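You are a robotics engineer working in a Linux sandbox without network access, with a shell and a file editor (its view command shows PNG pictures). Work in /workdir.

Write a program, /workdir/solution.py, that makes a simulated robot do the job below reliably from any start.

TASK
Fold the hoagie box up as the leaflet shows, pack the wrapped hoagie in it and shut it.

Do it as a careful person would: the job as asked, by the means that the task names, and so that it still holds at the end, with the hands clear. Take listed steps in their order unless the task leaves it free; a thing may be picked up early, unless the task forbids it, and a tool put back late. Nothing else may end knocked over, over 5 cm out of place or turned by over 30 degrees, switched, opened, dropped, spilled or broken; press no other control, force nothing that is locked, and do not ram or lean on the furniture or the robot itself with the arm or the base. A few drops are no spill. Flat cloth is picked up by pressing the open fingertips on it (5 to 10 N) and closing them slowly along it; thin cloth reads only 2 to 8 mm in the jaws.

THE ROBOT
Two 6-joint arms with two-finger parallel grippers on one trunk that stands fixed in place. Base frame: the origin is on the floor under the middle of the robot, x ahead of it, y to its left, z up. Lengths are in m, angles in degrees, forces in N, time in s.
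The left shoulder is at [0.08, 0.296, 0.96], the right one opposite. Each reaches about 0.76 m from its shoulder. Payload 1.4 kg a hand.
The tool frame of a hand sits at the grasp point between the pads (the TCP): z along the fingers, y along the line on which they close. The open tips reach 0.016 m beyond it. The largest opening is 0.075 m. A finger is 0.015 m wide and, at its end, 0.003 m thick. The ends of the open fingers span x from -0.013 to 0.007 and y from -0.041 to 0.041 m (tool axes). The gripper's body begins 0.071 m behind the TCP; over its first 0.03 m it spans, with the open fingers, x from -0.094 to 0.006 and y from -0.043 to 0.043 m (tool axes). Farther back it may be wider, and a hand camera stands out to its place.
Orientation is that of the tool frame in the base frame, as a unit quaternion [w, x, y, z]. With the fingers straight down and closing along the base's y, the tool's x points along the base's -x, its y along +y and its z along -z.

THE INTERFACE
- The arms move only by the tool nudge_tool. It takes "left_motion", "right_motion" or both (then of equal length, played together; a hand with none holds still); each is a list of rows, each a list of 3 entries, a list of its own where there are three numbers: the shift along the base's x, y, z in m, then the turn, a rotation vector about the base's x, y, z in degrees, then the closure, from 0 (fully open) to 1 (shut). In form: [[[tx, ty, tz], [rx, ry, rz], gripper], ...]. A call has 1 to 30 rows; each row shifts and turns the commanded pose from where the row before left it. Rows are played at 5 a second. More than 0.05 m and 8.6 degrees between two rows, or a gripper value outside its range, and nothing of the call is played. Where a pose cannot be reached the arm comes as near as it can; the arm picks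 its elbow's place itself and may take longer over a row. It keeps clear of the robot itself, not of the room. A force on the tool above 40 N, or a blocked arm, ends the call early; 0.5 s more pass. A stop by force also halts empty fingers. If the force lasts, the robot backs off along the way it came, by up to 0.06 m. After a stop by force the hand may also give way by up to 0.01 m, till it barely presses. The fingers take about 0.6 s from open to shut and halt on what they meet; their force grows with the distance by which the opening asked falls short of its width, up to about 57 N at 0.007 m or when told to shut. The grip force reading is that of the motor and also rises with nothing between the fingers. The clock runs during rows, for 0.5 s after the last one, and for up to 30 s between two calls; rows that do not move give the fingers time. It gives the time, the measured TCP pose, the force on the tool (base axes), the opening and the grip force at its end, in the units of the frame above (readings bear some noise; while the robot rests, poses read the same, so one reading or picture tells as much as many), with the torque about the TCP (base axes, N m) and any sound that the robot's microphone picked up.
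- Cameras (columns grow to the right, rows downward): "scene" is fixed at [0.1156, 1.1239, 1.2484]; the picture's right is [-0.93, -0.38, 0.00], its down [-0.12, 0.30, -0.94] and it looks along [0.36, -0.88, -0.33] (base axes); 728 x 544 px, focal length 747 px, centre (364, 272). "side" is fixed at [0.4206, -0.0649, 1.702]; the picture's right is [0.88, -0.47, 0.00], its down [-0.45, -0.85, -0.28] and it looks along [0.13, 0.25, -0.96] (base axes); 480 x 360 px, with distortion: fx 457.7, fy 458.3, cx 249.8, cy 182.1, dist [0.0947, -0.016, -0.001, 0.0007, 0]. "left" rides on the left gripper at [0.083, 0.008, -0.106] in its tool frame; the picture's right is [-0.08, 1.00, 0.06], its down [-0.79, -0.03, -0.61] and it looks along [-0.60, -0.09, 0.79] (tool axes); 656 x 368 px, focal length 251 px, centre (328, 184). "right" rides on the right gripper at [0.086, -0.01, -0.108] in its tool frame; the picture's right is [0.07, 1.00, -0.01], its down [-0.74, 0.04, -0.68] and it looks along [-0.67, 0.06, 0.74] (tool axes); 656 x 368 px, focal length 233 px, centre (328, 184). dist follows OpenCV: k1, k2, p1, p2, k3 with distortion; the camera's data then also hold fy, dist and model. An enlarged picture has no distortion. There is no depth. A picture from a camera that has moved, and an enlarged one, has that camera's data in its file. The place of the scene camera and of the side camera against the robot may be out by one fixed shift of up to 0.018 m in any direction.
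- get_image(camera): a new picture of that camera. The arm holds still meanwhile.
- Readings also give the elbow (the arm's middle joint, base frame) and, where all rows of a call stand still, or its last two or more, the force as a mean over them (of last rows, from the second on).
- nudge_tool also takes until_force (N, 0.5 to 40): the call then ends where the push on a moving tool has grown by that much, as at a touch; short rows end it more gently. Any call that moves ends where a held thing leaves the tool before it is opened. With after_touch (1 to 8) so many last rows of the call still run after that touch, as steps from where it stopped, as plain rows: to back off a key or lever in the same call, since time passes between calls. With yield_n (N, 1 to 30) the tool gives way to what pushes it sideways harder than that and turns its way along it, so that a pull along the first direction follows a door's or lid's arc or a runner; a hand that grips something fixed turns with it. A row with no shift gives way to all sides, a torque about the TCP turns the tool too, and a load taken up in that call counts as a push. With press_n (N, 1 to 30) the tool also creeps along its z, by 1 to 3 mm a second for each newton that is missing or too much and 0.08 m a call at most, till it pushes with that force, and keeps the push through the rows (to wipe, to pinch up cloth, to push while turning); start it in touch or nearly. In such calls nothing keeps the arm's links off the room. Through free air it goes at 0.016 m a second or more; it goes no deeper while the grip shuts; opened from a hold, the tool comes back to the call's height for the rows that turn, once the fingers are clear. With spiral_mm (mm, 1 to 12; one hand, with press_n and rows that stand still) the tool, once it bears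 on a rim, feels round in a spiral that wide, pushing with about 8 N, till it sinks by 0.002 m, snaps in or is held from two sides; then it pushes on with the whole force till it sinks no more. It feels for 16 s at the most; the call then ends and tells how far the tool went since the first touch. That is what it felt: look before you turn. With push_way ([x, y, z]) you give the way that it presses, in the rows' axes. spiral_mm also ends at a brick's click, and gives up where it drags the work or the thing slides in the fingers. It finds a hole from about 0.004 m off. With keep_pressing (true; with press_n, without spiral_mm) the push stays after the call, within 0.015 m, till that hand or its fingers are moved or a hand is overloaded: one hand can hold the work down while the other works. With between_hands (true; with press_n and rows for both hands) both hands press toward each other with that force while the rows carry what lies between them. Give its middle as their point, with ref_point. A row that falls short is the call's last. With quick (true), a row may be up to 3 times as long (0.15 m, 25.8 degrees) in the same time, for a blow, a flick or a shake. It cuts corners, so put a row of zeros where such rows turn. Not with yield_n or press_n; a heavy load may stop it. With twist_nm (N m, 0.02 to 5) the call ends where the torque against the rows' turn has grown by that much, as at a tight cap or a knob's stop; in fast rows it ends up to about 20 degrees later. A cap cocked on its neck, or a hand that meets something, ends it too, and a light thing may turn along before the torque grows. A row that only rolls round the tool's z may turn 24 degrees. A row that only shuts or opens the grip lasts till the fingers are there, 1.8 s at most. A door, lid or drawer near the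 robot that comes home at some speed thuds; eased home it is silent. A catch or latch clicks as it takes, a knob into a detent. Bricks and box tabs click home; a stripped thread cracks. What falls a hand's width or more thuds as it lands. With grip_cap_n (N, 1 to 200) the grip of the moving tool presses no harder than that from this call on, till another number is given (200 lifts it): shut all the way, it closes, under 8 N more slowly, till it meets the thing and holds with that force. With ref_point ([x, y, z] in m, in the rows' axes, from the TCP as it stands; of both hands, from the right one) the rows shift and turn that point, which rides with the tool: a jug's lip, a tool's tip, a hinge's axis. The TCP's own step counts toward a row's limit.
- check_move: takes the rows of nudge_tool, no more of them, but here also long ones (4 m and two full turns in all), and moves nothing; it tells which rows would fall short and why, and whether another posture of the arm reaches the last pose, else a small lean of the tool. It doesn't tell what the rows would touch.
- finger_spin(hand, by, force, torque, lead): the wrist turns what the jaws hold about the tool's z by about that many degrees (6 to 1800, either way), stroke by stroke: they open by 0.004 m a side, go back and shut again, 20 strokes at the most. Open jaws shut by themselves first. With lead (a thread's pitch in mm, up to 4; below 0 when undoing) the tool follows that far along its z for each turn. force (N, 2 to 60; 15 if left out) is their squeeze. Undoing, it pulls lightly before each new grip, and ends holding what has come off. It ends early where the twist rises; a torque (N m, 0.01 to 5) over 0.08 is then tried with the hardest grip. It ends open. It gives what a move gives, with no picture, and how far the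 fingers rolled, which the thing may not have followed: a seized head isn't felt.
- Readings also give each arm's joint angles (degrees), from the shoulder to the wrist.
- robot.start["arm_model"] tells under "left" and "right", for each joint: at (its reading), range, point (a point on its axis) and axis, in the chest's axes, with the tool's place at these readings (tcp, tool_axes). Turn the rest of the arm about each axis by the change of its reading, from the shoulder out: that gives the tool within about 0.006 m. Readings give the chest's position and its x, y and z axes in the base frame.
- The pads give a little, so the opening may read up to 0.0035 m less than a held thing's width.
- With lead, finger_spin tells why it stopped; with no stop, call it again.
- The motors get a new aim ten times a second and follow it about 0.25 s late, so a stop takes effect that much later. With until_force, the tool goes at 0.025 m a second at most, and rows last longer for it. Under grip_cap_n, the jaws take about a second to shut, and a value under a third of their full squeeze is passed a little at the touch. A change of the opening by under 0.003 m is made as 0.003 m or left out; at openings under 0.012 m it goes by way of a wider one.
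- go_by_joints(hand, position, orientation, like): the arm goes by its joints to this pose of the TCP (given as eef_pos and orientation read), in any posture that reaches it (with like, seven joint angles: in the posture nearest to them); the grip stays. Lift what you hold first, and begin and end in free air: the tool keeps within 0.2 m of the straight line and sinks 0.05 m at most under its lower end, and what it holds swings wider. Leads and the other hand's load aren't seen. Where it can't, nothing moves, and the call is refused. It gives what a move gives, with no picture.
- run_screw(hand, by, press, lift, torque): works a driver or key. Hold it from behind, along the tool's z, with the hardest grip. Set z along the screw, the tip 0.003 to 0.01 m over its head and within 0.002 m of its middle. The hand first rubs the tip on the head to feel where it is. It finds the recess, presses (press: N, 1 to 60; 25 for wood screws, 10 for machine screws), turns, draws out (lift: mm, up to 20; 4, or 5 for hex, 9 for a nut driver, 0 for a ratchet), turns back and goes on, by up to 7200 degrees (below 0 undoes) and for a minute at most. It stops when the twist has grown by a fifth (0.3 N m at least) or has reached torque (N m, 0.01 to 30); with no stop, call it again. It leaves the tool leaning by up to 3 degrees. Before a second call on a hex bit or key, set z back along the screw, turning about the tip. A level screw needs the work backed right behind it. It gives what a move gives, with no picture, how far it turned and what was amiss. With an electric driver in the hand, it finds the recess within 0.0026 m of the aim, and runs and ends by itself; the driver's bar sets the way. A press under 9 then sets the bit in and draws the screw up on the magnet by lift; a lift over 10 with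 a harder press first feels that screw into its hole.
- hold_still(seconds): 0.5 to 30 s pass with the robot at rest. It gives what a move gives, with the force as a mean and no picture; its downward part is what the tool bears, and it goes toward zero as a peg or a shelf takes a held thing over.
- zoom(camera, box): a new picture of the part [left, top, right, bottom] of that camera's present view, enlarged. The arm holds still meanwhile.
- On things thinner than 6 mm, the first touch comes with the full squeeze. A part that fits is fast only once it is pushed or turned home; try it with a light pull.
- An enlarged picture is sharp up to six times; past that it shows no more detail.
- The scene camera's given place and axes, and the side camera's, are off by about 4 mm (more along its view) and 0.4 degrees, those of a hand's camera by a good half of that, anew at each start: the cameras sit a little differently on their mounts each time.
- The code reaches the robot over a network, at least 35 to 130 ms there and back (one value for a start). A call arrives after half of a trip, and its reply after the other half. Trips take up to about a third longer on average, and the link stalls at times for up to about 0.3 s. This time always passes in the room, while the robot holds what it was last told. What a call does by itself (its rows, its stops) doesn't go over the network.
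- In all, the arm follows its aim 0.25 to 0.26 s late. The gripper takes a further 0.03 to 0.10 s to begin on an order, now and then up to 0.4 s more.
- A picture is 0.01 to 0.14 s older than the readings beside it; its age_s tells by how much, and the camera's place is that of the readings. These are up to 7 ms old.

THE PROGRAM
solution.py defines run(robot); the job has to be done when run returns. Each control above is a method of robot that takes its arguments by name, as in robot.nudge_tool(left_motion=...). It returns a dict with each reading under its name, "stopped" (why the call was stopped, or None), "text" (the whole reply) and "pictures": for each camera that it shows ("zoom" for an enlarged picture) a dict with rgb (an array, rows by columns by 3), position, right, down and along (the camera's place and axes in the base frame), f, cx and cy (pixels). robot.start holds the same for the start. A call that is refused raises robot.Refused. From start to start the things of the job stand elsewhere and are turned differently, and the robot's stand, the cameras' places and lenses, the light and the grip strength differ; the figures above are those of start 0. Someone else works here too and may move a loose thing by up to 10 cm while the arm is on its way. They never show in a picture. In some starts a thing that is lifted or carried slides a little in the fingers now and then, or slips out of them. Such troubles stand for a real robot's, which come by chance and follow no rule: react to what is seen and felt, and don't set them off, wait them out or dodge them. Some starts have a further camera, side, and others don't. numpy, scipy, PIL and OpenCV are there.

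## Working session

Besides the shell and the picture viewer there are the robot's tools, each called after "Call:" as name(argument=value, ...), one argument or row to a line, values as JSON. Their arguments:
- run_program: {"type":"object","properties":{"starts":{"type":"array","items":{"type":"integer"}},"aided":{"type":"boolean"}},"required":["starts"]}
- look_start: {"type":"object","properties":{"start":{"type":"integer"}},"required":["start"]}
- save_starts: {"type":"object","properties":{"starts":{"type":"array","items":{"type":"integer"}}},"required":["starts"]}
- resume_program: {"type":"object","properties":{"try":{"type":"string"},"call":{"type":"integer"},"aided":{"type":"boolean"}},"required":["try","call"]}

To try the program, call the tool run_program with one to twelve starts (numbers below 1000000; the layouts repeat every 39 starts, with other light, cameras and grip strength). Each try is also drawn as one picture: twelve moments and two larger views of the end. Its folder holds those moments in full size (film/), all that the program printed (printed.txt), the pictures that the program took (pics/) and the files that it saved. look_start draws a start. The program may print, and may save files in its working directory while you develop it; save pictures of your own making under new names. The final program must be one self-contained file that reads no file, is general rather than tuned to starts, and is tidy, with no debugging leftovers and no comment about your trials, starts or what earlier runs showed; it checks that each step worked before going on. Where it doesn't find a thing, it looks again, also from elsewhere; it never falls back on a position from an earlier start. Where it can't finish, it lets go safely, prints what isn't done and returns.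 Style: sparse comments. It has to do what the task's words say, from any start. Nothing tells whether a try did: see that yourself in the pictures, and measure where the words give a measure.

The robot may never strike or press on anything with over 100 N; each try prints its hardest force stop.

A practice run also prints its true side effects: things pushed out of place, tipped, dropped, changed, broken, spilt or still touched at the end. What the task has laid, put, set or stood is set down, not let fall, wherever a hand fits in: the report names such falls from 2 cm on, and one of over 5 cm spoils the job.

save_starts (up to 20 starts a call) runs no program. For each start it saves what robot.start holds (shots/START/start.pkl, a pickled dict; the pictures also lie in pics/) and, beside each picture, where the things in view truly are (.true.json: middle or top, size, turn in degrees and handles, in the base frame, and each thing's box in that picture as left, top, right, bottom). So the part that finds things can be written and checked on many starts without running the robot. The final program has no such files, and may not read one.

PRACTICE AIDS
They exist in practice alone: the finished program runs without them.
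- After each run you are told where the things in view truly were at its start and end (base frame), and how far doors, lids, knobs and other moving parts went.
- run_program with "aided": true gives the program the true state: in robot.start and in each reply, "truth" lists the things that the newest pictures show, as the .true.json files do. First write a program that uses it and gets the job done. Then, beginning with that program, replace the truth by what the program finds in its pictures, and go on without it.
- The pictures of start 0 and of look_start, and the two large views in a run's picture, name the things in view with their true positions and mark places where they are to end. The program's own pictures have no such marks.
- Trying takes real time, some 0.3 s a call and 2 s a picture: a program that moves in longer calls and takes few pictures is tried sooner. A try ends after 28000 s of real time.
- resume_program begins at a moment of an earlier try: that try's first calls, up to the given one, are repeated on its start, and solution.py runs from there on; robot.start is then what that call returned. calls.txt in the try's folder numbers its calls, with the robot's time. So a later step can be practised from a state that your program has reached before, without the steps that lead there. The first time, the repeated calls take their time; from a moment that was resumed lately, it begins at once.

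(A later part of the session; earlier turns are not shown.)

```bash
cd /workdir && cat src/d_rig.py
```

```text
# ---------------------------------------------------------------- the robot
# Poses are written in the box's axes as for the left hand; for the right hand they are mirrored.

Pose = namedtuple('Pose', 'p R gap force', defaults=(0, (0, 0, 0)))
LEVEL = {'z': 0, 'roll': 0, 'pitch': 0}


class Failed(Exception):
    pass


class Slipped(Failed):
    pass


def hand(ahead, inward, spin):
    """Fingers down, then leant so that the wrist goes ahead and inward; spin 90 has the camera inward."""
    return Ry(ahead) @ Rx(inward) @ Rz(spin) @ DOWN


def turned(pose, centre, turn):
    return pose._replace(p=centre + turn @ (pose.p - vec(*centre)), R=turn @ pose.R)


def shifted(pose, by):
    return pose._replace(p=pose.p + vec(*by))


def backed(pose, by):
    return shifted(pose, -by * pose.R[:, 2])


def gaping(pose, gap):
    return pose._replace(gap=gap, force=(0, 0, 0))


def pushing(pose, *force):
    return pose._replace(force=force)


WATCH = Pose((-25, 200, 130), hand(-10, -25, 5))


class Rig:
    """The robot, with the best estimate of the box's state and of the errors of the arms and cameras."""

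    def __init__(self, robot):
        self.robot, self.reading = robot, robot.start
        self.scene = robot.start['pictures']['scene']
        self.mean = np.r_[400, 130, 737., np.zeros(N_BOX + 42)]
        self.cov = np.diag(np.r_[200, 200, 15, .01, .01, 40, [.01] * 16, HAND_SPREAD, HAND_SPREAD, FIXED_SPREAD] ** 2)
        self.table, self.edge, self.flat, self.carrying, self.heard = self.mean[2], None, True, False, ''
        self.views, self.fixed, self.holder, self.hold = [], {}, 0, None
        self.aim = {s: self.read(s) for s in HAND}
        self.gap = {s: self.opening(s) for s in HAND}
        self.trim = {s: np.zeros(3) for s in HAND}
        self.fell_short, self.match = False, 0

    def __getitem__(self, key):
        return self.mean[IX[key]]

    def opening(self, s):
        return self.reading[HAND[s] + '_opening'] * 1000

    def read(self, s):
        w, *xyz = self.reading[HAND[s] + '_orientation']
        R = Rotation.from_quat([*xyz, w]).as_matrix()
        return np.array(self.reading[HAND[s] + '_eef_pos']) * 1000 + 16 * R[:, 2], R

    def real(self, s):
        errors = self.mean[ERRORS[HAND[s]]]
        tip, R = bent(s, *self.read(s), errors[:6])
        return tip + errors[6:9], R

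    def frame(self, s, spot=None):
        x, y, yaw = self.mean[SPOT] if spot is None else spot[:3]
        mirror = np.diag([1., s, 1])
        return vec(x, y, self.table), Rz(yaw) @ mirror, mirror

    def at(self, s):
        (origin, axes, mirror), (tip, R) = self.frame(s), self.real(s)
        return Pose((tip - origin) @ axes, axes.T @ R @ mirror, self.gap[s])

    def over(self, s, spot, pose):
        """The pose that is written for a thing standing at this x, y and yaw."""
        (origin, axes, _), (there, its_axes, _) = self.frame(s), self.frame(s, spot)
        return pose._replace(p=(there + its_axes @ pose.p - origin) @ axes, R=axes.T @ its_axes @ pose.R)

    def panel(self, s, name, changes=()):
        state = self.mean[:N_BOX] - np.r_[self.mean[:2], self.table, 0, 0, self['yaw'], np.zeros(16)]
        for key, value in dict(changes).items():
            state[IX[key]] = value
        (R, t), k, mirror = panel_frames(state), list(PANELS).index(name), np.diag([1., s, 1])
        return mirror @ R[k] @ mirror, mirror @ t[k]

    def on(self, s, name, pose, changes=()):
        """Where a pose that is written for the flat blank has gone with this panel."""
        R, t = self.panel(s, name, changes)
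        return pose._replace(p=R @ pose.p + t, R=R @ pose.R)

    def command(self, s, pose):
        (origin, axes, mirror), errors = self.frame(s), self.mean[ERRORS[HAND[s]]]
        tip = origin + axes @ pose.p - errors[6:9]
        tip, R = bent(s, tip, reachable(s, tip, axes @ pose.R @ mirror), -errors[:6])
        return (*loaded(s, tip, R, axes @ pose.force), pose.gap)

    def rows_to(self, aims, goals, step):
        """Rows that take the fingertips straight from the aims to the goals, each with the aims after it."""
        turns = {s: rotvec(goals[s][1] @ aims[s][1].T) for s in goals}
        n = int(max(max(np.linalg.norm(goals[s][0] - aims[s][0]) / step, np.linalg.norm(turns[s]) / 8) for s in goals)) + 1
        rows, now, done = [], dict(aims), 1
        while done <= n:
            row, lagging = {}, False
            for s, (tip, _, gap) in goals.items():
                tip = aims[s][0] + (tip - aims[s][0]) * done / n
                turn = rotvec(reachable(s, tip, rot(turns[s] * done / n) @ aims[s][1]) @ now[s][1].T)
                if np.linalg.norm(turn) > 8.4:
                    turn, lagging = unit(turn) * 8.4, True
                R = rot(turn) @ now[s][1]
                shift = tip - now[s][0] - 16 * (R - now[s][1])[:, 2]
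                row[s], now[s] = [(shift / 1000).tolist(), turn.tolist(), float(np.clip(1 - gap / 75, 0, 1))], (tip, R)
            rows.append((row, dict(now)))
            done += not lagging
        return rows

    def move(self, ways, step=25, **options):
        """Play a list of poses for one hand or for both together."""
        length = max(map(len, ways.values()))
        goals = [{s: self.command(s, way[min(i, len(way) - 1)]) for s, way in ways.items()} for i in range(length)]
        for s in ways:
            self.trim[s] = np.zeros(3)
        self.play(goals, step, options)

    def play(self, goals, step, options):
        for _ in range(4):
            rows, aims = [], self.aim
            for i, goal in enumerate(goals):
                rows += [(*row, i) for row in self.rows_to(aims, goal, step)]
                aims = rows[-1][1]
            while rows:
                part, rows = rows[:30], rows[30:]
                motion = {HAND[s] + '_motion': [row[0][s] for row in part] for s in goals[0]}
                self.note(self.robot.nudge_tool(**motion, **options))
                before, self.aim = self.aim, dict(part[-1][1])
                self.gap.update({s: goal[2] for s, goal in goals[part[-1][2]].items()})
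                if self.reading['stopped']:
                    break
                self.mend([before] + [row[1] for row in part])
            else:
                return
            # A stop drops the commands of both arms, so a holding hand gets its own anew.
            reason, kept = self.reading['stopped'], {s: (*self.aim[s], self.gap[s]) for s in HAND}
            self.aim = {s: self.read(s) for s in HAND}
            if 'left the tool' not in reason:
                raise Failed(reason)
            if self.carrying:
                raise Slipped(reason)
            row = re.search(r'row (\d+)', reason)
            goals = [{**kept, **goal} for goal in goals[part[:int(row[1]) if row else None][-1][2]:]]
        raise Failed(reason)

    def mend(self, aims):
        """Where a row fell short, the command is no longer known: set it to the last aim that was in reach."""
        for s, (key, text) in product(HAND, self.reading.items()):
            if key.startswith(HAND[s]) and 'out of reach' in key:
                short = [int(n) for n in re.findall(r'\d+', text.split('(')[0])]
                tip, R = self.aim[s] = aims[min(short) - 1 if max(short) == len(aims) - 1 else -1][s]
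                with suppress(self.robot.Refused):
                    self.note(self.robot.go_by_joints(
                        hand=HAND[s], position=((tip - 16 * R[:, 2]) / 1000).tolist(),
                        orientation=np.roll(Rotation.from_matrix(R).as_quat(), 1).tolist()))
                self.fell_short = True

    def go(self, s, *poses, **options):
        self.move({s: poses}, **options)

    def steer(self, ways, step=10, rounds=3, limit=22, **options):
        """Like move, but the soft arms are then corrected until the fingertips are at the last pose."""
        trim, self.fell_short = {s: self.trim[s] for s in ways}, False
        for _ in range(rounds):
            self.move({s: [shifted(pose, trim[s]) for pose in way] for s, way in ways.items()}, step, **options)
            ways = {s: way[-1:] for s, way in ways.items()}
            miss = {s: way[0].p - self.at(s).p for s, way in ways.items()}
            if self.fell_short or max(map(np.linalg.norm, miss.values())) < 2.5:
                break
            for s in ways:
                trim[s] = trim[s] + .9 * miss[s]
                trim[s] = unit(trim[s]) * min(np.linalg.norm(trim[s]), limit)
        self.trim.update(trim)

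    def reach(self, s, *poses, **options):
        self.steer({s: poses}, **options)

    def grip(self, s, gap, **options):
        self.play([{s: (*self.aim[s], gap)}], 10, options)

    def pinches(self, s):
        return 1 < self.opening(s) < 6

    def pinch(self, s):
        self.grip(s, 0)
        return self.pinches(s)

    def watch(self, *sides):
        spot = max(self['x'], 390), self['y'], np.clip(self['yaw'], -15, 15)
        self.move({s: [self.over(s, spot, WATCH)] for s in sides})

    def wait(self, seconds):
        self.note(self.robot.hold_still(seconds=seconds))

    def note(self, reading):
        self.reading = reading
        self.heard += str(reading.get('heard') or '')

    def view(self, name, about=None, size=300):
        if name == 'scene' and about is not None:
            wide, full = self.scene, vec(*np.shape(self.scene['rgb'])[1::-1])
            q = np.array([wide[k] for k in ('right', 'down', 'along')]) @ (about - 1000 * np.array(wide['position']))
            half = full / 2 * min(2 * wide['f'] * size / q[2] / full[0], 1)
            centre = np.clip(vec(wide['cx'], wide['cy']) + wide['f'] * q[:2] / q[2], half, full - half)
            picture = self.robot.zoom(camera=name, box=[int(a) for a in (*centre - half, *centre + half)])['pictures']['zoom']
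        else:
            picture = self.robot.get_image(camera=name)['pictures'][name]
        spheres = np.vstack([arm_spheres(s, *self.real(s), self.opening(s)) for s in HAND])
        return View(name, picture, {s: self.read(s) for s in HAND}, self.mean[ERRORS[name]], spheres)

    def prior(self, expected, resting):
        spreads = {'x': (None, 7), 'y': (None, 7), 'yaw': (None, 3)}
        if not self.flat:
            spreads.update({key: (None, 3) for key in KEYS[6:]}, z=(0, 99), roll=(0, .4), pitch=(0, .7))
        mean, cov = self.mean.copy(), self.cov.copy()
        for key, (value, spread) in {**spreads, **self.fixed, **expected}.items():
            i = IX[key]
            cov[i] = cov[:, i] = 0
            cov[i, i] = spread ** 2
            if value is not None:
                mean[i] = value + self.table * (key == 'z')
        if not self.flat and 'z' not in expected:
            height = np.zeros(len(mean))
            height[[IX['z'], IX['pitch']]] = 1, -resting / 58
            gain = cov @ height / (height @ cov @ height + .4)
            mean, cov = mean + gain * (self.table - height @ mean), cov - np.outer(gain, height @ cov)
        return mean, cov

    def look(self, *outcomes, resting=0):
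        """Measure the box anew. Each outcome tells what may have changed, as key: (value or None, spread).
        A tilted box touches the table at u = resting."""
        priors = [self.prior(expected, resting) for expected in outcomes or [{}]]
        self.views = [self.view(name, priors[0][0][:3] + vec(50, 0, 50)) for name in CAMERAS]
        self.settle(priors)

    def likeliest(self, priors, elsewhere=None):
        fits = []
        for mean, cov in priors:
            mean = mean.copy()
            if elsewhere is not None:
                mean[SPOT] = elsewhere[SPOT]
            fits.append(fit(self.views, mean, cov, mean))
        return max(fits, key=lambda f: f.merit + 5 * (f is fits[0]))

    def settle(self, priors):
        """Take the outcome that fits best. The step may also have done less or nothing, or the box may have moved."""
        hoped, spread = priors[0]
        if (abs(hoped - self.mean) > 1.5 * np.sqrt(np.diag(spread)) + 3).any():
            priors = priors + [((hoped + self.mean) / 2, spread), (self.mean, spread)]
        best = self.likeliest(priors)
        for view, (mean, _) in product(self.views[::-1], priors[:1] + priors[1:][-1:]):
            if best.edges_found < (.5 if self.fixed else .38) or best.card_missing > .13:
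                moved = self.likeliest(priors, sweep(view, mean[:N_BOX], 210, 45)[0])
                if moved.edges_found > .38 and moved.merit > best.merit:
                    best = moved
        if np.linalg.norm((best.mean - hoped)[SPOT] * (1, 1, 2)) > 12:
            best = max(best, self.likeliest(priors, best.mean), key=lambda f: f.merit)
        if best.edges_found < .12 or best.card_missing > .2:
            raise Failed('the box was lost from sight')
        self.match = best.edges_found
        if self.flat:
            self.mean, self.cov, self.table = best.mean, best.cov, best.mean[2]
        else:
            self.mean[:N_BOX] = best.mean[:N_BOX]
```

```bash
cd /workdir && sed -n 345,915p src/e_job.py
```

```text
    rig.go(1, shifted(here, (-50, 0, 75)), here._replace(p=(20, 170, 230)), WATCH)


def take_front(rig, s):
    for _ in range(4):
        tipped = rig['front'] + rig['pitch'] < 14
        if tipped and not rock_back(rig):
            stop_rocking(rig)
            rig.look()
            continue
        slope = rig['front'] + rig['pitch']
        grip = gaping(front_grip(rig, s, max(slope, 50)), 66 if slope < 35 else 36)
        rig.go(s, backed(grip, 60))
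        rig.reach(s, grip, step=15, rounds=2)
        held = rig.pinch(s)
        if tipped:
            stop_rocking(rig)
        if held:
            break
        rig.go(s, grip, backed(grip, 70))
        rig.watch(s)
        rig.look({'front': (None, 10)})
    else:
        raise Failed('the front wall could not be pinched')
    if slope < 80:
        stages = ((12, 60, 3), (4, 72, 3)) * int(slope < 35) + ((0, 85, 5), (0, 92, 10))
        rig.go(s, *(pushing(front_grip(rig, s, a, {'roll': 0, 'pitch': p, 'z': .9 * p, 'front': a - p}), 0, 0, -n)
                    for p, a, n in stages), step=12)
    rig.look({'front': (87, 5), 'back': (None, 6)})
    (R, t), here = rig.panel(s, 'front'), rig.at(s)
    rig.holder, rig.hold = s, Pose((here.p - t) @ R, R.T @ here.R)
    spot = work_spot(rig)
    if (abs(rig.mean[SPOT] - spot) > (15, 20, 5)).any():
        lifted = shifted(holding(rig, s, 0), (0, 0, 3))
        rig.go(s, lifted)
        rig.reach(s, rig.over(s, spot, lifted), step=15)
        rig.go(s, rig.over(s, spot, holding(rig, s)), step=10)
        rig.look({**moved_to(spot), 'front': (88, 4)})
    else:
        rig.go(s, holding(rig, s), step=10)
        rig.look({'front': (88, 4)})


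def leave_front(rig):
    s, rest = rig.holder, 88 if rig.fixed else 68
    rig.go(s, *(holding(rig, s, n, a) for n, a in ((3, 88), (2, 44 + rest / 2), (0, rest))), step=15)
    rig.grip(s, 34)
    rig.holder = 0
    rig.go(s, backed(rig.at(s), 60))
    rig.watch(s)
    rig.look({'front': (rest, 6)})


def hold_with(rig, s):
    """Have the left hand (1), the right hand (-1) or neither (0) hold the box by its front wall."""
    if rig.holder not in (0, s):
        leave_front(rig)
    if rig.holder != s:
        take_front(rig, s)


# ---------------------------------------------------------------- the ears and the side walls

def fold_ear(rig, s, name):
    w = 1 if name == 'back ear' else -1
    first, then = (hand(-25, -45, 60), hand(-42, -45, 60)) if w > 0 else [hand(8, -20, 90)] * 2

    def at(inward, out, R, push=(0, 0), z=32):
        return Pose(vec(w * (52.5 + 30 * cs(rig[name[:-4]])[0] - inward), 112.4 + out, z), R, 0, (-w * push[0], push[1], 0))

    for attempt in range(4):
        if rig[name, s] > 70:
            return
        if w > 0:
            rig.go(s, Pose((-20, 210, 110), hand(-10, -40, 50)), at(30, 95, first, z=70), at(-42, 85, first), at(-48, 32, first))
        else:
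            rig.go(s, at(-22, 60, first, z=90), at(-22, 34, first))
        rig.reach(s, at(0, 28, first, (1.8, 0)), at(19, 20, then, (1.3, -1.2)))
        rig.trim[s] /= 2
        rig.reach(s, at(24, 0, then, (0, -3)))
        rig.reach(s, at(22, -21 - 3 * attempt, then, (-1, -2.5), z=23 - 8 * w))
        rig.wait(3)
        rig.go(s, at(28, 0, then, (0, -1)), at(28, 22, then), backed(at(28, 25, then), 70), step=15)
        rig.watch(s)
        rig.look({(name, s): (80, 12)})
    if rig[name, s] < 62:
        raise Failed(f'the {HAND[s]} {name} does not stay in')


def flatten_wing(rig, s):
    """The wing by which the blank was carried would stand in the way of the side wall."""
    def grip(bend, gap=0):
        pose = turned(Pose(vec(172.5, 132.8, 1.5), Ry(90) @ hand(0, -45, 90), gap), (0, 104.8, 1.5), Rx(bend))
        return rig.on(s, 'lid', pose)

    for attempt in range(3):
        bend = rig['wing', s]
        if bend < 8:
            return
        rig.go(s, Pose((-10, 185, 135), hand(-15, -35, 90)), backed(grip(bend, 52), 50))
        rig.reach(s, grip(bend, 52), step=20, rounds=2)
        if rig.pinch(s):
            rig.go(s, grip(5), grip(-14 - 6 * attempt))
            rig.wait(2)
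            rig.go(s, grip(-4))
        rig.grip(s, 52)
        rig.go(s, backed(rig.at(s), 50), Pose((-20, 195, 140), hand(-10, -30, 60)))
        rig.watch(s)
        rig.look({('wing', s): (0, 12), 'lid': (None, 5)})


def spoke(angle):
    return vec(0, *cs(angle))


def side_grip(angle, gap=0, moment=0):
    R = Rx(angle - 90) @ hand(np.interp(angle, (20, 70), (0, -30)), 0, 0)
    return Pose(vec(-20, 115.7, 1.5) + 106 * spoke(angle), R, gap, spoke(angle + 90) * moment / 106)


def side_push(outer, inner=0, moment=150, r=40):
    """One jaw behind the inner wall. As that rolls over, the jaws open so that the other stays behind the outer wall."""
    tip = (vec(-15, 115.7, 1.5) + 61.1 * spoke(outer) + 6.7 * spoke(outer + min(inner, 90))
           + r * spoke(outer + inner) - 4 * spoke(outer + inner + 90))
    R = hand(np.interp(outer, (20, 60), (0, -32)), -np.interp(outer + inner, (30, 90, 180, 270), (58, 42, 18, 0)), 0)
    gap = np.clip((np.interp(inner, (110, 150), (128, 120)) - tip[1]) / R[1, 1], 0, 75) if inner else 0
    return Pose(tip + R[:, 1] * gap / 2, R, gap, spoke(outer + inner + 90) * moment / (r if inner else 108))


def start_side_wall(rig, s):
    """Raise this end of the box, pinch the side wall's end and bend it, so that it stays off the table."""
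    R = Rz(12) @ Rx(36 - 90) @ DOWN
    end = Pose(vec(-20, 220, 1.5), DOWN)
    for roll in (7, 10, 13):
        rig.move({s: [Pose((-20, 250, 100), R, 52)] * (roll == 7) + [Pose((-30, 285, 45), R, 52)], -s: [holding(rig, -s, -1, 88, roll, 4)]})
        rig.look({'roll': (s * (roll - 2), 3), 'pitch': (3, 3), 'z': (2.5 * roll, 8)})
        tip = rig.on(s, ('inner', s), end).p
        if tip[2] > 28:
            break
    rig.reach(s, Pose(vec(tip[0], tip[1] + 8, max(tip[2] - 4, 28)), R, 52), Pose(tip + (0, 0, 3), R, 52), step=15, rounds=2)
    if rig.pinch(s):
        rig.move({s: [side_grip(30, 0, 150)], -s: [holding(rig, -s, 3)]}, step=8)
        rig.go(-s, holding(rig, -s), step=10)
        rig.go(s, side_grip(50, 0, 150), side_grip(75, 0, 150), step=15)
        rig.wait(2)
        rig.go(s, side_grip(45))
        rig.grip(s, 45)
        rig.go(s, backed(side_grip(45, 45), 45))
        rig.look({('outer', s): (33, 10), ('top', s): (3, 6), ('inner', s): (3, 6)})
    else:
        rig.move({s: [Pose((-30, 285, 55), R, 52)], -s: [holding(rig, -s, 0, 88, roll), holding(rig, -s)]}, step=12)
        rig.look()


def right_back_wall(rig, s):
    """Where the back wall leans out, its ear stands too high for the side wall to roll over."""
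    behind = rig['back'] + .6 * rig['lid'] - 12
    way = [lid_push(95, 0, 140, 200), lid_push(behind, 0, 140, 195), lid_push(behind, 0, 140, 98)]
    rig.go(s, *way)
    rig.reach(s, lid_push(90, 150, 140), rounds=2)
    rig.go(s, lid_push(70, 0, 140), lid_push(70, 0, 140, 195), way[0], WATCH)
    rig.look({'back': (87, 5), 'lid': (None, 5)})


def side_cradle(outer, lean, gap=74):
    """Open jaws around a side wall that is already curled, the lower one behind the outer wall."""
    R = hand(np.interp(outer, (20, 60), (0, -32)), -lean, 0)
    return Pose(vec(-15, 115.7, 1.5) + 48 * spoke(outer) - 5 * spoke(outer + 90) - R[:, 1] * gap / 2, R, gap, 2.5 * spoke(outer + 90))


def roll_side_wall(rig, s):
    """Sweep the outer wall up and roll the inner wall over the ears."""
    start = max(rig['outer', s] - 16, 10)
    if rig['top', s] + rig['inner', s] < 50:
        under = side_push(min(start, 30), 0, 0)
        rig.go(s, shifted(under, (0, 45, 90)), shifted(under, (0, 45, 10)), under)
        rig.go(s, *(side_push(a) for a in (35, 50, 65, 80, 90)), step=15)
        rig.go(s, *(side_push(90, a) for a in (20, 45, 70, 90, 110, 130, 155)), step=12)
    else:
        under = gaping(side_cradle(start + 6, 64), 74)
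        rig.go(s, shifted(under, (0, 50, 60)), shifted(under, (0, 40, 10)), under)
        rig.go(s, side_cradle(start / 2 + 50, 64), side_cradle(92, 58), side_cradle(92, 45, 52), side_cradle(92, 28, 42), step=12)
        rig.go(s, *(pushing(side_push(90, a, r=26), 0, 0, -5) for a in (110, 130, 155)), step=5)


def side_shape(s, *angles, spread=3):
    return {(name, s): (a, spread) for name, a in zip(('outer', 'top', 'inner', 'front ear', 'back ear'), angles)}


def lock_side_wall(rig, s):
    """Squeeze and stroke the rolled wall until its tabs catch in their slots, then press them home from above."""
    jaws = Pose(vec(-12, 112, 28), hand(-27, 0, 0), 10)
    low = shifted(jaws, (0, 0, -14))
    for _ in range(4):
        rig.go(s, jaws)
        rig.reach(s, pushing(low, 0, 0, -6), step=5, rounds=2)
        rig.go(s, gaping(low, 6.5))
        rig.go(s, low, jaws, step=5)
        rig.reach(s, pushing(low, 0, 0, -6), step=5, rounds=2)
        _, v, z = rig.at(s).p
        rig.go(s, gaping(low, 14), gaping(shifted(jaws, (0, 8, -6)), 40), step=5)
        rig.look(side_shape(s, 90, 77, 102, 90, 90), side_shape(s, 68, 65, 100, 85, 85))
        if 'click' in rig.heard or z < 17 and rig['outer', s] > 84:
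            break
    top = Pose(vec(-15, v - 2, 65), jaws.R, 3.5)
    rig.go(s, gaping(shifted(top, (0, 8, 18)), 40))
    for across, push in ((0, 12), (-3, 16), (3, 20)):
        if 'click' not in rig.heard:
            rig.reach(s, shifted(top, (0, across, 9)))
            rig.reach(s, shifted(top, (0, across, 0)), pushing(shifted(top, (0, across, 0)), 0, 0, -push), step=6, rounds=1)
            rig.go(s, shifted(top, (0, across, 20)))
    rig.watch(s)
    rig.look(side_shape(s, 90, 80, 100, 90, 90), side_shape(s, 48, 46, 61, 84, 84))
    return 'click' in rig.heard and rig['outer', s] > 80


def fold_side_wall(rig, s):
    for _ in range(6):
        if rig['outer', s] < 18:
            start_side_wall(rig, s)
            continue
        if rig['back'] < 87:
            right_back_wall(rig, s)
        if rig['outer', s] < 80:
            rig.heard = ''
        roll_side_wall(rig, s)
        if lock_side_wall(rig, s):
            rig.fixed.update(side_shape(s, 90, 80, 99, 90, 90, spread=1), front=(90, 1.5), back=(90.5, 1.5))
            return
    raise Failed(f'the {HAND[s]} side wall did not click home')


def fold_back_ear(rig, s):
    """The holding hand leans over to the lid meanwhile: if the back wall tipped forward, the ear would jam."""
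    flatten_wing(rig, s)
    front = 106
    for _ in range(4):
        rig.go(-s, holding(rig, -s, front=front), step=10)
        rig.look({'front': (front + 2, 4), 'back': (None, 5)})
        if rig['back'] < 89:
            break
        front += np.clip((rig['back'] - 86) / 2, 2, 5)
    fold_ear(rig, s, 'back ear')
    rig.go(-s, holding(rig, -s), step=10)
    rig.look({'front': (88, 4), 'back': (90, 4)})


# ---------------------------------------------------------------- packing

def bring_back(rig):
    """Return the box to the work spot: by its front wall, or with two fingertips if the lid leans over that."""
    spot = work_spot(rig)
    if rig['lid'] < 8 and (abs(rig.mean[SPOT] - spot) > (35, 45, 12)).any():
        take_front(rig, 1)
        leave_front(rig)
    elif rig['x'] < spot[0] - 20 or abs(rig['yaw']) > 10:
        goal, tip = (spot[0] + 5, rig['y'], 0), Pose(vec(-57, 80, 35), hand(-22, -20, -90))
        before = shifted(tip, (-22, 0, 0))
        rig.move({s: [backed(before, 110), before] for s in HAND})
        rig.steer({s: [rig.over(s, goal, pushing(tip, 1, 0, 0))] for s in HAND}, rounds=2)
        rig.move({s: [rig.over(s, goal, pose) for pose in (before, backed(before, 110), WATCH)] for s in HAND})
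        rig.look(moved_to(goal))


def wrapper_in_hand(rig):
    """The rows of the right camera's picture in which the wrapper's red begins, has its middle and ends."""
    red = rig.view('right').red
    rows = np.nonzero(red[:250, 220:440] > np.median(red) + .4)[0]
    return np.percentile(np.r_[0, rows], (5, 50, 95))


def carried(grasp, u, v, z):
    return shifted(turned(grasp, (0, 0, 0), Rz(-90)), (u, v, z))


def lift_in(rig, grasp):
    """Lift the hoagie over the side wall, unless it sags in the jaws: then put it down again."""
    here, before = rig.at(-1), wrapper_in_hand(rig)
    rig.reach(-1, shifted(here, (0, 0, 20)), carried(grasp, -3, 240, 35), carried(grasp, -3, 228, 90), step=20, rounds=2)
    if not -44 < (wrapper_in_hand(rig) - before)[0] < 18:
        rig.reach(-1, carried(grasp, -3, 245, 35), shifted(here, (0, 0, 8)), rounds=2)
        return
    rig.reach(-1, carried(grasp, -3, 0, 90), step=25, rounds=2)
    rig.reach(-1, carried(grasp, 0, 3, 40), rounds=2)
    rig.reach(-1, carried(grasp, 2, 3, 4), rounds=2)


def pack(rig):
    beside, spot = vec(*work_spot(rig)) + (25, -255, 84), seek_hoagie(rig)
    for attempt in range(12):
        u, v, _ = rig.over(-1, spot, Pose(vec(4, 0, 0), DOWN)).p
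        outside = abs(u) > 60 or abs(v) > 115
        if abs(u) < 30 and abs(v) < 9 + attempt:
            rig.watch(-1)
            rig.look()
            return
        if outside and np.linalg.norm(spot - beside) > 40:
            spot = slide_hoagie(rig, spot, *[beside + (90, 0, -40)] * int(u > 150), beside)
            rig.look()
            continue
        if outside:
            bring_back(rig)
        grasp = take_hoagie(rig, spot, 75 if outside else 68)
        with suppress(Slipped):
            if outside:
                lift_in(rig, grasp)
            else:
                rig.reach(-1, shifted(rig.at(-1), (0, 0, 12)), step=8, rounds=2)
                rig.reach(-1, carried(grasp, 0, 3, 12), carried(grasp, 2, 3, 4), rounds=2)
        leave_hoagie(rig, 66)
        rig.look()
        spot = seek_hoagie(rig, rig.real(-1)[0])
    raise Failed('the hoagie could not be put in the box')


# ---------------------------------------------------------------- the lid

BACKSTOP = Pose(vec(60, 55, 24), Rz(-8) @ hand(0, -56, 0))
LID_HINGE = vec(52.5, 0, 62.6)


def lid_turned(pose, angle):
    return turned(pose, LID_HINGE, Ry(-angle))


def wing_pinch(bend, gap=0):
    pose = Pose(vec(52.5, 130.8, 118.6), hand(0, -52, -90), gap)
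    return lid_turned(turned(pose, (52.5, 104.8, 0), Rz(bend)), -5)


def wing_jaws(v, before, gap, push=(0, 0)):
    """Jaws from the side around lid and wing, the front one so far before the lid."""
    return Pose(vec(57.5 - before + gap / 2, v, 112), hand(3, -55, -90), gap, (-push[0], -push[1], 0))


def bend_wing(rig, s):
    rig.go(s, *(pushing(wing_pinch(a), 0, 0, -2) for a in (35, 60, 90, 110, 125)), step=12)
    rig.wait(3)
    rig.go(s, wing_pinch(100), wing_pinch(75))
    rig.grip(s, 30)
    rig.go(s, backed(wing_pinch(75, 30), 45), Pose((10, 165, 135), wing_pinch(45).R, 30), wing_jaws(160, 32, 60))


def squeeze_wings(rig, holds):
    """Squeeze bent wings flat on the lid. A hand for which a pose is given holds the lid there instead."""
    rig.move({s: [wing_jaws(128, 32, 60)] for s in HAND if s not in holds})
    for way, (inward, down), step in (([wing_jaws(108, 32, 60, (.5, 4)), wing_jaws(86, 28, 60, (-1, 3))], (2.5, 1), 10),
                                      ([wing_jaws(82, 20, 36, (0, 2))], (1.5, 1), 5), ([wing_jaws(82, 8, 10)], (0, 0), 5)):
        rig.move({s: [pushing(holds[s], 0, -inward, -down)] if s in holds else way for s in HAND}, step)


def fold_wings(rig):
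    for attempt in range(4):
        bends = {s: rig['wing', s] for s in HAND}
        if min(bends.values()) > 86 - 2 * attempt:
            return
        bring_back(rig)
        flat = [s for s in HAND if bends[s] < 50]
        rig.move({s: [Pose((20, 230, 150), hand(-10, -40, -70), 60),
                      backed(wing_pinch(bends[s], 60), 50) if s in flat else wing_jaws(160, 32, 60)] for s in HAND})
        if flat:
            rig.steer({s: [wing_pinch(bends[s], 60)] for s in flat}, 20, 2)
            if not all([rig.pinch(s) for s in flat]):
                raise Failed('the wings could not be pinched')
            last = flat[-1]
            if -last in flat:
                bend_wing(rig, -last)
            squeeze_wings(rig, {last: wing_pinch(bends[last])})
            bend_wing(rig, last)
        squeeze_wings(rig, {-s: wing_jaws(82, 8, 10) for s in flat[-1:]})
        rig.wait(4)
        rig.move({s: [wing_jaws(82, 28, 50)] for s in HAND})
        rig.move({s: [wing_jaws(125, 28, 50), wing_jaws(170, 28, 50)] for s in HAND}, 15)
        rig.watch(1, -1)
        rig.look(*({('wing', 1): (a, 10), ('wing', -1): (b, 10), 'lid': (-10, 6)} for a, b in product((96, 62, 10), repeat=2)))
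    raise Failed('the wings do not stay folded')


def tuck_pinch(lid, tuck, gap=0, along=32, v=5):
    pose = Pose(vec(52.5, v, 164.1 + along), hand(0, -55, -90), gap)
    return lid_turned(turned(pose, (52.5, 0, 164.1), Ry(-tuck)), lid)


def fold_tuck(rig):
    """A left fingertip behind the box keeps it from sliding, from here on until the lid is shut."""
    bring_back(rig)
    rig.go(1, shifted(BACKSTOP, (22, 140, 70)), shifted(BACKSTOP, (22, 0, 0)))
    for attempt in range(3):
        grip = tuck_pinch(rig['lid'] + 1.45 * (rig['back'] - 90), rig['tuck'], 52, 35)
        rig.go(-1, Pose((40, 190, 230), hand(0, -55, -90), 52), backed(grip, 70))
        rig.steer({1: [shifted(BACKSTOP, (2, 0, 0))], -1: [grip]}, 20)
        if rig.pinch(-1):
            rig.move({1: [pushing(BACKSTOP, -1.5, 0, 0)],
                      -1: [pushing(tuck_pinch(-5, a), 1, 0, -6) for a in (35, 60, 84 + 6 * attempt)]}, 12)
            rig.wait(3)
            rig.move({1: [shifted(BACKSTOP, (3, 0, 0))], -1: [tuck_pinch(-5, 45)]})
        rig.grip(-1, 30)
        rig.go(-1, backed(rig.at(-1), 60))
        rig.look({'tuck': (44, 12), 'lid': (None, 7)})
        if rig['tuck'] > 36 - 3 * attempt:
            return
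    raise Failed('the tuck flap does not stay folded')


def lid_press(angle, moment=0, r=68, gap=70):
    """The rear jaw on the lid."""
    c, s = cs(angle)
    tilt = Ry(np.interp(angle, (66, 85), (-25, 0)))
    tip = vec(52.5 - r * s + 4 * c, -BACKSTOP.p[1], 62.6 + r * c + 4 * s)
    return Pose(tip - tilt[:, 0] * gap / 2, tilt @ hand(0, -24, -90), gap, vec(-c, 0, -s) * moment / r)


def corner_jaws(lid, tuck, gap, push=(0, 0), clear=4.5, along=38):
    """Jaws astride the tuck flap's crease, the front one on the flap."""
    c, s = cs(lid + tuck)
    tilt = Ry(min(88 - lid - tuck / 2, .21 * (lid + tuck) - 28))
    tip = tuck_pinch(lid, tuck, 0, along, -BACKSTOP.p[1]).p + clear * vec(c, 0, s)
    return Pose(tip + tilt[:, 0] * gap / 2, tilt @ hand(0, -24, -90), gap, (push[0], 0, -push[1]))


def look_at_lid(rig, lid, tuck, spread=7):
    others = ({'lid': (a, 7), 'tuck': (b, 11)} for a, b in product((-5, 15, 35, 55, 72), (45, 80, 110, 135)))
    rig.look({'lid': (lid, spread), 'tuck': (tuck, 1.3 * spread)}, *others)


def tucked(rig):
    return rig['lid'] > 56 and rig['lid'] + rig['tuck'] > 162


def draw_lid(rig, along, over):
    """Bear down on the flap with the front jaw, so that the box cannot slide, and draw the lid over by it."""
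    lid, tuck = rig['lid'] + 1.4 * (rig['back'] - 90), rig['tuck']
    near = corner_jaws(lid, tuck, 74, (0, 0), 15, along)
    rig.move({1: [shifted(BACKSTOP, (22, 140, 70)), shifted(BACKSTOP, (22, 0, 0))], -1: [shifted(near, (0, 30, 50)), shifted(near, (12, 0, 0))]})
    rig.steer({1: [shifted(BACKSTOP, (2, 0, 0))], -1: [corner_jaws(lid + 2, tuck + 2, 74, (-.5, 0), along=along)]})
    rig.reach(-1, corner_jaws(lid + 9, max(tuck + 8, 68), 74, (-1.3, 3.5), along=along), rounds=1)
    rig.reach(-1, corner_jaws(over - 6, max(tuck + 8, 76), 74, (-.5, 4.5), along=along), rounds=2)
    rig.steer({1: [pushing(BACKSTOP, -2, 0, 0)], -1: [corner_jaws(over, 92, 74, (3, 6.5))]}, rounds=2)
    look_at_lid(rig, over, 92)


def let_go_of_lid(rig):
    rig.grip(-1, 74, grip_cap_n=200)
    here = Pose(rig.at(-1).p, hand(0, -24, -90), 74)
    rig.move({1: [shifted(BACKSTOP, (20, 0, 0)), shifted(BACKSTOP, (20, 140, 70)), WATCH],
              -1: [backed(here, 40), backed(here, 120), WATCH]})


def jaw_tip(rig, which):
    """The tip of the right hand's front (-1) or rear (1) jaw."""
    here = rig.at(-1)
    return here.p + which * here.R[:, 1] * rig.opening(-1) / 2


def tuck_in(rig):
    """Close the jaws on lid and flap, so that the flap clears the front wall, and lower it behind that."""
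    along = 46
    for _ in range(4):
        bring_back(rig)
        over = np.clip(2 * rig['lid'], 29, 40)
        draw_lid(rig, along, over)
        along += np.clip(.6 * (rig['lid'] - over), -6, 5)
        if rig['tuck'] > 72:
            rig.steer({1: [pushing(BACKSTOP, -2, 0, 0)], -1: [corner_jaws(over + 1, 95, 74, (3, 6.5))]}, rounds=2)
            closing = (corner_jaws(over + 2, a, gap, (3, 6.5), along=36) for a, gap in np.linspace((97, 68), (114, 45), 6))
            rig.reach(-1, *closing, rounds=1, step=3, grip_cap_n=14)
            look_at_lid(rig, over, 111)
        if rig['tuck'] > 92:
            gap = np.interp(rig['tuck'], (100, 118), (36, 44))
            rig.reach(-1, corner_jaws(over + 6, 115, gap + 1, (2.5, 6), 3, 36), corner_jaws(48, 116, gap, (1.5, 5.5), 2, 35), step=5, rounds=2)
            rig.reach(-1, corner_jaws(68, 117, gap - 4, (2.5, 5.5), 2, 33), step=7)
            look_at_lid(rig, 69, 116)
            if tucked(rig):
                return
        let_go_of_lid(rig)
        look_at_lid(rig, rig['lid'] / 2, rig['tuck'] / 2 + 12)
    raise Failed('the tuck flap did not go in behind the front wall')


def push_lid_down(rig):
    """Roll the front jaw out from behind the front wall while the rear one keeps the lid from rising, then push."""
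    here = pushing(gaping(rig.at(-1), rig.opening(-1) + 2), 2, 0, -5.5)
    tilt = np.degrees(np.arctan2(here.R[2, 1], here.R[0, 1]))
    rig.go(-1, *(turned(here, jaw_tip(rig, 1), Ry(k * (tilt - 14))) for k in (.5, 1)), step=3, grip_cap_n=200)
    rig.move({1: [BACKSTOP], -1: [lid_press(75, 420, 68, 54)]}, 3)
    rig.go(-1, lid_press(82, 500), lid_press(90, 900), step=5)
    rig.wait(8)
    let_go_of_lid(rig)
    look_at_lid(rig, 91, 89, 3)


def shut_lid(rig):
    """Tuck the flap in, press the lid home at its front edge and look along it from both ends."""
    if rig['lid'] > 8:
        look_at_lid(rig, rig['lid'], rig['tuck'])
    if not tucked(rig):
        tuck_in(rig)
        push_lid_down(rig)
    for moment in (1000, 1400, 1800):
        if not tucked(rig):
            break
        above = lid_press(rig['lid'] - 6, 0, 86, 0)
        rig.go(-1, backed(above, 60), above)
        rig.go(-1, lid_press(90, moment, 86, 0), step=5)
        rig.wait(6)
        rig.go(-1, above, backed(above, 60), WATCH)
        rig.move({s: [Pose((0, 235, 60), hand(0, -55, 0))] for s in HAND})
        look_at_lid(rig, 91, 89, 3)
        rig.watch(1, -1)
        if rig['lid'] + rig['back'] > 175 and rig.match > .48:
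            return
    raise Failed('the lid does not stay shut')


# ---------------------------------------------------------------- the job

# What is done, the hand that holds the front wall meanwhile, the function and its arguments.
STEPS = [('finding the box', 0, survey),
         ('moving the hoagie aside', 0, clear_the_way),
         ('folding the back wall', 0, fold_back_wall),
         ('folding the front wall', 0, take_front, -1),
         ('folding the left back ear', -1, fold_back_ear, 1),
         ('folding the right back ear', 1, fold_back_ear, -1),
         ('folding the right front ear', 1, fold_ear, -1, 'front ear'),
         ('folding the left front ear', -1, fold_ear, 1, 'front ear'),
         ('folding the left side wall', -1, fold_side_wall, 1),
         ('folding the right side wall', 1, fold_side_wall, -1),
         ('packing the hoagie', 0, pack),
         ('folding the wings', 0, fold_wings),
         ('folding the tuck flap', 0, fold_tuck),
         ('shutting the lid', 0, shut_lid)]


def let_go(rig):
    """Put down what is held and draw both hands away."""
    if rig.carrying:
        here, rig.carrying = rig.at(-1), False
        rig.go(-1, shifted(here, (0, 0, 14 - here.p[2])), step=8)
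    rig.holder, opened = 0, {s: gaping(rig.at(s), min(rig.opening(s) + 28, 75)) for s in HAND}
    rig.move({s: [pose] * 3 for s, pose in opened.items()}, grip_cap_n=200)
    for s in sorted(HAND, key=lambda s: -opened[s].p[2]):
        rig.go(s, backed(opened[s], 60), shifted(backed(opened[s], 60), (0, 50, 40)))
        rig.watch(s)


def perform(rig, holder, step, *args):
    """Do one step; if it goes wrong, let go, look and begin it anew."""
    for attempt in range(3):
        try:
            if attempt:
                let_go(rig)
                if step is not survey:
                    rig.look()
            hold_with(rig, holder)
            return step(rig, *args)
        except Failed:
            if attempt == 2:
                raise


def run(robot):
    rig = Rig(robot)
    for i, (_, *step) in enumerate(STEPS):
        try:
            perform(rig, *step)
        except (Failed, robot.Refused) as reason:
            with suppress(Failed, robot.Refused):
                let_go(rig)
            print(f"Stopped, as {reason}. Not done: {', '.join(name for name, *_ in STEPS[i:])}.")
            return
    print('The box is folded, packed and shut.')
```

```bash
cd /workdir && ls dev && cat dev/build.py && cat dev/ed.py && ls runs | tail -20
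```

```text
build.py
cal1.py
cal2.py
d_rig_093.py
dry.py
dry2.py
e1.py
e10.py
e11.py
e12.py
e13.py
e14.py
e15.py
e16.py
e17.py
e18.py
e19.py
e2.py
e20.py
e21.py
e22.py
e23.py
e24.py
e25.py
e26.py
e27.py
e28.py
e29.py
e3.py
e30.py
e31.py
e32.py
e33.py
e34.py
e4.py
e5.py
e6.py
e7.py
e8.py
e9.py
e_job_079.py
e_job_088.py
e_job_093.py
ed.py
geo.py
h.py
harness.py
hf.py
hg.py
ht.py
hv.py
jump.py
kin.py
last.sh
lay2.py
layout.py
layouts.pkl
lib0.py
lid.py
lk.py
lock.py
mk.sh
model.py
mont.py
orient.py
pv.sh
q.py
rect.py
res.py
shut_ok.py
side.py
stats.py
steps.py
sum.py
tk.py
tp.py
tr.py
vc.py
ve.py
vt.py
walls.py
wing.py
"""build.py [truth=1] [err=0] [last=N] [run=NNN_startK step=I]"""
import sys,pickle,re,glob
A=dict(a.split('=') for a in sys.argv[1:]); rd=lambda f:open('/workdir/'+f).read()
def source(A):
    head=''.join(rd('src/'+f) for f in ('a_geo.py','b_arm.py','c_vis.py','d_rig.py')); job=rd('src/e_job.py'); res=None
    for name in A['run'].split(',') if 'run' in A else []:
        d=glob.glob(f"/workdir/runs/{name.replace('_start','_').replace('_','_start')}")[0]; t,r=pickle.load(open(d+'/cp.pkl','rb'))[int(A['step'])]; res={**(res or {}),t:r}
        L=open(d+'/calls.txt').read().splitlines(); print(d.split('/')[-1],t,[l[:60] for l in L if 'image' not in l and 'zoom' not in l and any(abs(float(x)-t)<.3 for x in re.findall(r'(\d+\.\d+) s',l))])
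    n=head.count('\n')
    return head+job+f"\nJOB0, JOB1, USE_TRUTH, SHOW_ERR, LAST, RELOOK, RESUME = {n}, {n+job.count(chr(10))}, {A.get('truth',0)}, {A.get('err',0)}, {A.get('last',99)}, {A.get('relook',0)}, {res!r}\n"+rd('dev/harness.py')
if __name__=='__main__': s=source(A); compile(s,'s','exec'); open('/workdir/solution.py','w').write(s)
def sub(f,*pairs):
    f=f if '/' in f else '/workdir/src/'+{'a':'a_geo','b':'b_arm','c':'c_vis','d':'d_rig','e':'e_job'}[f]+'.py'
    s=open(f).read()
    for a,b in zip(pairs[::2],pairs[1::2]):
        assert s.count(a)==1,(s.count(a),a); s=s.replace(a,b)
    open(f,'w').write(s)
def func(f,name,text):
    """replace a whole top-level function or method"""
    import re
    f='/workdir/src/'+{'a':'a_geo','b':'b_arm','c':'c_vis','d':'d_rig','e':'e_job'}[f]+'.py'; s=open(f).read()
    m=re.search(r'^( *)def '+name+r'\(.*\n(?:(?:\1 .*)?\n)*',s,re.M); old=m[0].rstrip('\n')
    open(f,'w').write(s.replace(old,text.strip('\n')))
093_start95
094_start89
095_start92
096_start89
097_start94
099_start175
100_start176
100_start180
100_start181
100_start183
100_start184
100_start187
100_start188
100_start189
100_start190
100_start192
100_start193
101_start181
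101_start183
101_start188
```

```bash
cd /workdir && cat dev/harness.py && cat dev/sum.py && python dev/sum.py 100 | cut -c1-330
```

```text
# ======== development harness
import pickle, traceback, sys, base64, zlib, time
from scipy.optimize import least_squares
np.set_printoptions(formatter={'float_kind': lambda x: '%.0f' % x}, linewidth=220)
LOG = open('log.txt', 'w')
def log(*a): print(*a, file=LOG, flush=True)
TN = {'front': ('front wall', 'F', (-52.5, 0), (-82.9, 0)), 'back': ('back wall', 'B', (52.5, 0), (83.1, 0)), 'lid': ('lid', 'L', (113.6, 0), (164.5, 0)), 'tuck': ('tuck flap', 'T', (215.1, 0), (242.3, 0))}
for s_, h_ in HAND.items():
    for k_, n_, c_, a_, b_ in (('front ear', 'front ear', 'fe', (-83.9, 112.4), (-81.6, 135.5)), ('back ear', 'back ear', 'be', (83.9, 112.4), (81.6, 135.5)), ('wing', 'lid wing', 'w', (162.5, 104.8), (164.3, 127)),
                               ('outer', 'outer wall', 'o', (0, 115.7), (0, 146.4)), ('top', 'wall top', 't', (0, 176.8), (0, 180.3)), ('inner', 'inner wall', 'i', (0, 183.5), (0, 213.6))):
        TN[k_, s_] = (h_ + ' ' + n_, h_[0] + c_, (a_[0], a_[1] * s_), (b_[0], b_[1] * s_))
SHORT = ['x', 'y', 'z', 'roll', 'pit', 'yaw'] + [TN[k][1] for k in KEYS[6:]]
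D = {'truth': {}, 'gauge': None, 'last': np.zeros(N_BOX), 'looks': [], 'cp': {}, 'calls': 0, 'step': 0}

class Spy:
    def __init__(s, robot): s.r = robot; s.start = robot.start; s.Refused = robot.Refused
    def __getattr__(s, k):
        def f(**a):
            r = getattr(s.r, k)(**a)
            if r.get('pictures'): D['truth'].update({t['name'].replace('hoagie box ', ''): t for t in r.get('truth', [])})
            if r.get('stopped'): log('    STOP', where(), r['stopped'][:75])
            for q in r:
                if 'out of reach' in q: log('    SHORT', where(), q[:5], r[q][-80:])
            if r.get('heard'): log('    HEARD', where(), r['heard'])
            if k == 'nudge_tool': D.setdefault('trace', []).append((D['step'], where(), {q: v for q, v in r.items() if q not in ('text', 'pictures')}, D['rig'].mean.copy(), D['rig'].table))
            return r
        return f

def where():
    st = [f for f in traceback.extract_stack() if JOB0 < f.lineno < JOB1]
    return f'{st[-1].name}:{st[-1].lineno - JOB0}' if st else ''

def true_state(T, guess):
    x = guess.copy(); K = [k for k in TN if TN[k][0] in T]
    if not K: return None
    for k in K: x[IX[k]] = T[TN[k][0]]['now']
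    idx = np.array([list(PANELS).index(k) for k in K for _ in (0, 1)]); P = np.array([(*TN[k][j], 1.5) for k in K for j in (2, 3)])
    Q = np.array([T[TN[k][0]][j] for k in K for j in ('pivot', 'centre')]) * 1000
    free = list(range(6)) + [IX[k] for k in TN if k not in K]
    def res(p):
        y = x.copy(); y[free] = p
        return np.r_[(place(panel_frames(y), idx, P) - Q).ravel(), (p - x[free]) * .01]
    x[free] = least_squares(res, x[free]).x
    return x

def gauged(t):
    a, b = D['gauge']; t = t.copy(); t[:3] = b[:3] + Rz(b[5] - a[5]) @ (t[:3] - a[:3]); t[5] += b[5] - a[5]
    return t

def pack_view(v):
    return {**{k: a for k, a in vars(v).items() if k in ('name', 'f', 'centre', 'side', 'carrier', 'mount', 'spheres', 'radii')},
            'jpg': cv2.imencode('.jpg', v.rgb[..., ::-1], [cv2.IMWRITE_JPEG_QUALITY, 96, cv2.IMWRITE_JPEG_SAMPLING_FACTOR, cv2.IMWRITE_JPEG_SAMPLING_FACTOR_444])[1]}

def dump(rec):
    with open('looks.pkl', 'ab') as f: pickle.dump(rec, f)

_settle, _hoagie = Rig.settle, find_hoagie
def settle(self, priors, *a):
    mean, cov = priors[0]
    rec = dict(kind='box', step=D['step'], where=where(), t=self.reading['t'], mean=mean.copy(), cov=cov.copy(), before=self.mean.copy(), flat=self.flat, table=self.table, views=[pack_view(v) for v in self.views], priors=priors)
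    t0 = time.process_time(); err = None
    try: out = _settle(self, priors, *a)
    except Failed as e: out, err = None, e
    t0 = time.process_time() - t0
    x = self.mean[:N_BOX].copy(); o = ''; guess = x.copy(); wide = [k for k in TN if cov[IX[k], IX[k]] > 40]
    for k in wide:
        if D['truth'] and TN[k][0] not in D['truth']: self.view('scene', place(panel_frames(x), [list(PANELS).index(k)], np.array([(*TN[k][2], 1.5)]))[0], 50)
    unknown = [k for k in TN if TN[k][0] not in D['truth']]; rec['unknown'] = [IX[k] for k in unknown]
    for k in unknown: guess[IX[k]] = mean[IX[k]]
    t = true_state(D['truth'], guess); D['truth'] = {}
    if t is not None:
        if self.flat and (D['gauge'] is None or np.linalg.norm((gauged(t) - x)[:3]) < 10): D['gauge'] = t, x
        t = gauged(t); e = x - t
        o = ' ERR ' + ' '.join(f'{n}{v:+.0f}' for n, v, lim in zip(SHORT, e, [2.5, 2.5, 2.5, 1.5, 2, 1.5] + [4] * 4 + [7] * 12) if abs(v) > lim)
        o = (o if len(o) > 5 else '') + ''.join(f' {TN[k][1]}?' for k in unknown if k in wide)
        if USE_TRUTH and not self.flat: self.mean[:N_BOX] = t; o = o if SHOW_ERR else ''
    rec.update(truth=t, est=x); dump(rec); D['n'] = D.get('n', -1) + 1
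    y = (x if t is None else t).copy(); y[2] -= self.table; ch = abs(y - D['last']) > 2.5; D['last'][ch] = y[ch]
    if ch.any() or o: log(f"  #{D['n']} {self.reading['t']:.0f}s {where()}", ' '.join(f'{n}={v:.0f}' for n, v, c in zip(SHORT, y, ch) if c) + o)
    if t is not None and y[2] < -40: raise Failed('fell')
    if err and not USE_TRUTH: raise err
    return True if USE_TRUTH and not self.flat else out
Rig.settle = settle

def find_hoagie(views, box, z, *a):
    f = _hoagie(views, box, z, *a); h = D['truth'].get('wrapped hoagie'); D['truth'] = {}; t = None
    if h and D['gauge']: t = gauged(np.r_[np.array(h['centre']) * 1000, 0, 0, h['yaw']])
    dump(dict(kind='hoagie', step=D['step'], where=where(), box=box.copy(), z=z, extra=a, mean=D['rig'].mean.copy(), views=[pack_view(v) for v in views], truth=t, est=f)); D['n'] = D.get('n', -1) + 1
    log(f"  #{D['n']} hoagie", f, '' if t is None else f"tilt {h['tilt']} true {t}" if f is None else f"err {np.r_[f[:2] - t[:2], z - t[2], (f[2] - t[5] + 90) % 180 - 90]}")
    return f

_init = Failed.__init__
def _loud(self, *a): _init(self, *a); log('    RAISE', where(), str(a[0])[:70])
Failed.__init__ = _loud

def run(robot):
    spy = Spy(robot); first = 0
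    if RESUME:
        first, state, D['gauge'] = pickle.loads(zlib.decompress(base64.b64decode(RESUME[min(RESUME, key=lambda t: abs(t - robot.start['t']))])))
        rig = Rig.__new__(Rig); vars(rig).update(state, robot=spy, reading=robot.start, views=[]); rig.hold = rig.hold and Pose(*rig.hold)
    else: rig = Rig(spy)
    D['rig'] = rig; result = 'ALL DONE'
    if RESUME and RELOOK == 2: rig.look(side_shape(1, 48, 46, 61, 84, 84))
    if RESUME and RELOOK == 1: rig.aim = {s: rig.read(s) for s in HAND}; rig.look({'lid': (None, 20), 'tuck': (None, 20)})
    try:
        for i, (name, *args) in enumerate(STEPS):
            if i < first: continue
            state = {k: v for k, v in vars(rig).items() if k not in ('robot', 'views', 'reading')}; state['hold'] = rig.hold and tuple(rig.hold); state['scene'] = dict(rig.scene, rgb=np.zeros(np.shape(rig.scene['rgb']), np.uint8))
            D['cp'][i] = rig.reading['t'], base64.b64encode(zlib.compress(pickle.dumps((i, state, D['gauge'])))); D['step'] = i
            if i > LAST: result = 'stopped as asked'; break
            log(f'[{i}] {name}'); perform(rig, *args)
    except Failed as e: result = f'FAILED [{i}] {e}'
    except Exception: result = f'CRASH [{i}] ' + traceback.format_exc()[-600:]
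    log(result, f"{rig.reading['t']:.0f}s"); pickle.dump(D['cp'], open('cp.pkl', 'wb')); pickle.dump(D.get('trace'), open('trace.pkl', 'wb'))
"""sum.py RUNPREFIX.. : result line and notable lines"""
import sys,glob,re
for d in sorted(d for a in sys.argv[1:] for d in glob.glob(f'/workdir/runs/{a}*/log.txt')):
    L=open(d).read().splitlines(); step=''; o=[]
    for l in L[:-1]:
        if l[0]=='[': step=l.split()[0]
        if re.search('RAISE|SHORT|STOP',l) and 'left the' not in l or re.search('HEARD',l) and 'click' not in l: o.append(step+l.strip()[:70])
    print(d.split('/')[-2],L[-1][:300],f"looks {sum('#' in l for l in L)}",' | '.join(o)[:600])
100_start176 ALL DONE 746s looks 56 
100_start180 FAILED [13] the box was lost from sight 750s looks 54 [13]HEARD bring_back:603 thud, thud | [13]RAISE bring_back:606 the box was lost from sight | [13]RAISE perform:897 the box was lost from sight | [13]RAISE perform:897 the box was lost from sight
100_start181 ALL DONE 763s looks 61 [3]STOP take_front:371 stopped in row 7 (right hand): the force on the to | [3]RAISE take_front:371 stopped in row 7 (right hand): the force on the t
100_start183 FAILED [9] the front wall could not be pinched 746s looks 62 [9]SHORT start_side_wall:479 right 7 (row 7: the arm would meet the robot | [9]SHORT start_side_wall:479 right 1 (row 1: the arm would meet the robot | [9]SHORT start_side_wall:495 right 6 (row 6: the arm would meet the robot | [9]SHORT start_side_wall:479
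100_start184 FAILED [13] the box was lost from sight 729s looks 61 [13]STOP bring_back:603 stopped in row 19 (right hand): the force on the t | [13]RAISE bring_back:603 stopped in row 19 (right hand): the force on the  | [13]RAISE take_front:366 the box was lost from sight | [13]RAISE perform:897 the box was lost from sight
100_start187 ALL DONE 785s looks 66 
100_start188 ALL DONE 934s looks 77 
100_start189 ALL DONE 820s looks 64 
100_start190 FAILED [10] the hoagie was not found 1347s looks 203 [10]RAISE seek_hoagie:80 the hoagie was not found | [10]RAISE seek_hoagie:80 the hoagie was not found | [10]RAISE seek_hoagie:80 the hoagie was not found
100_start192 ALL DONE 756s looks 60 
100_start193 ALL DONE 730s looks 54 
```

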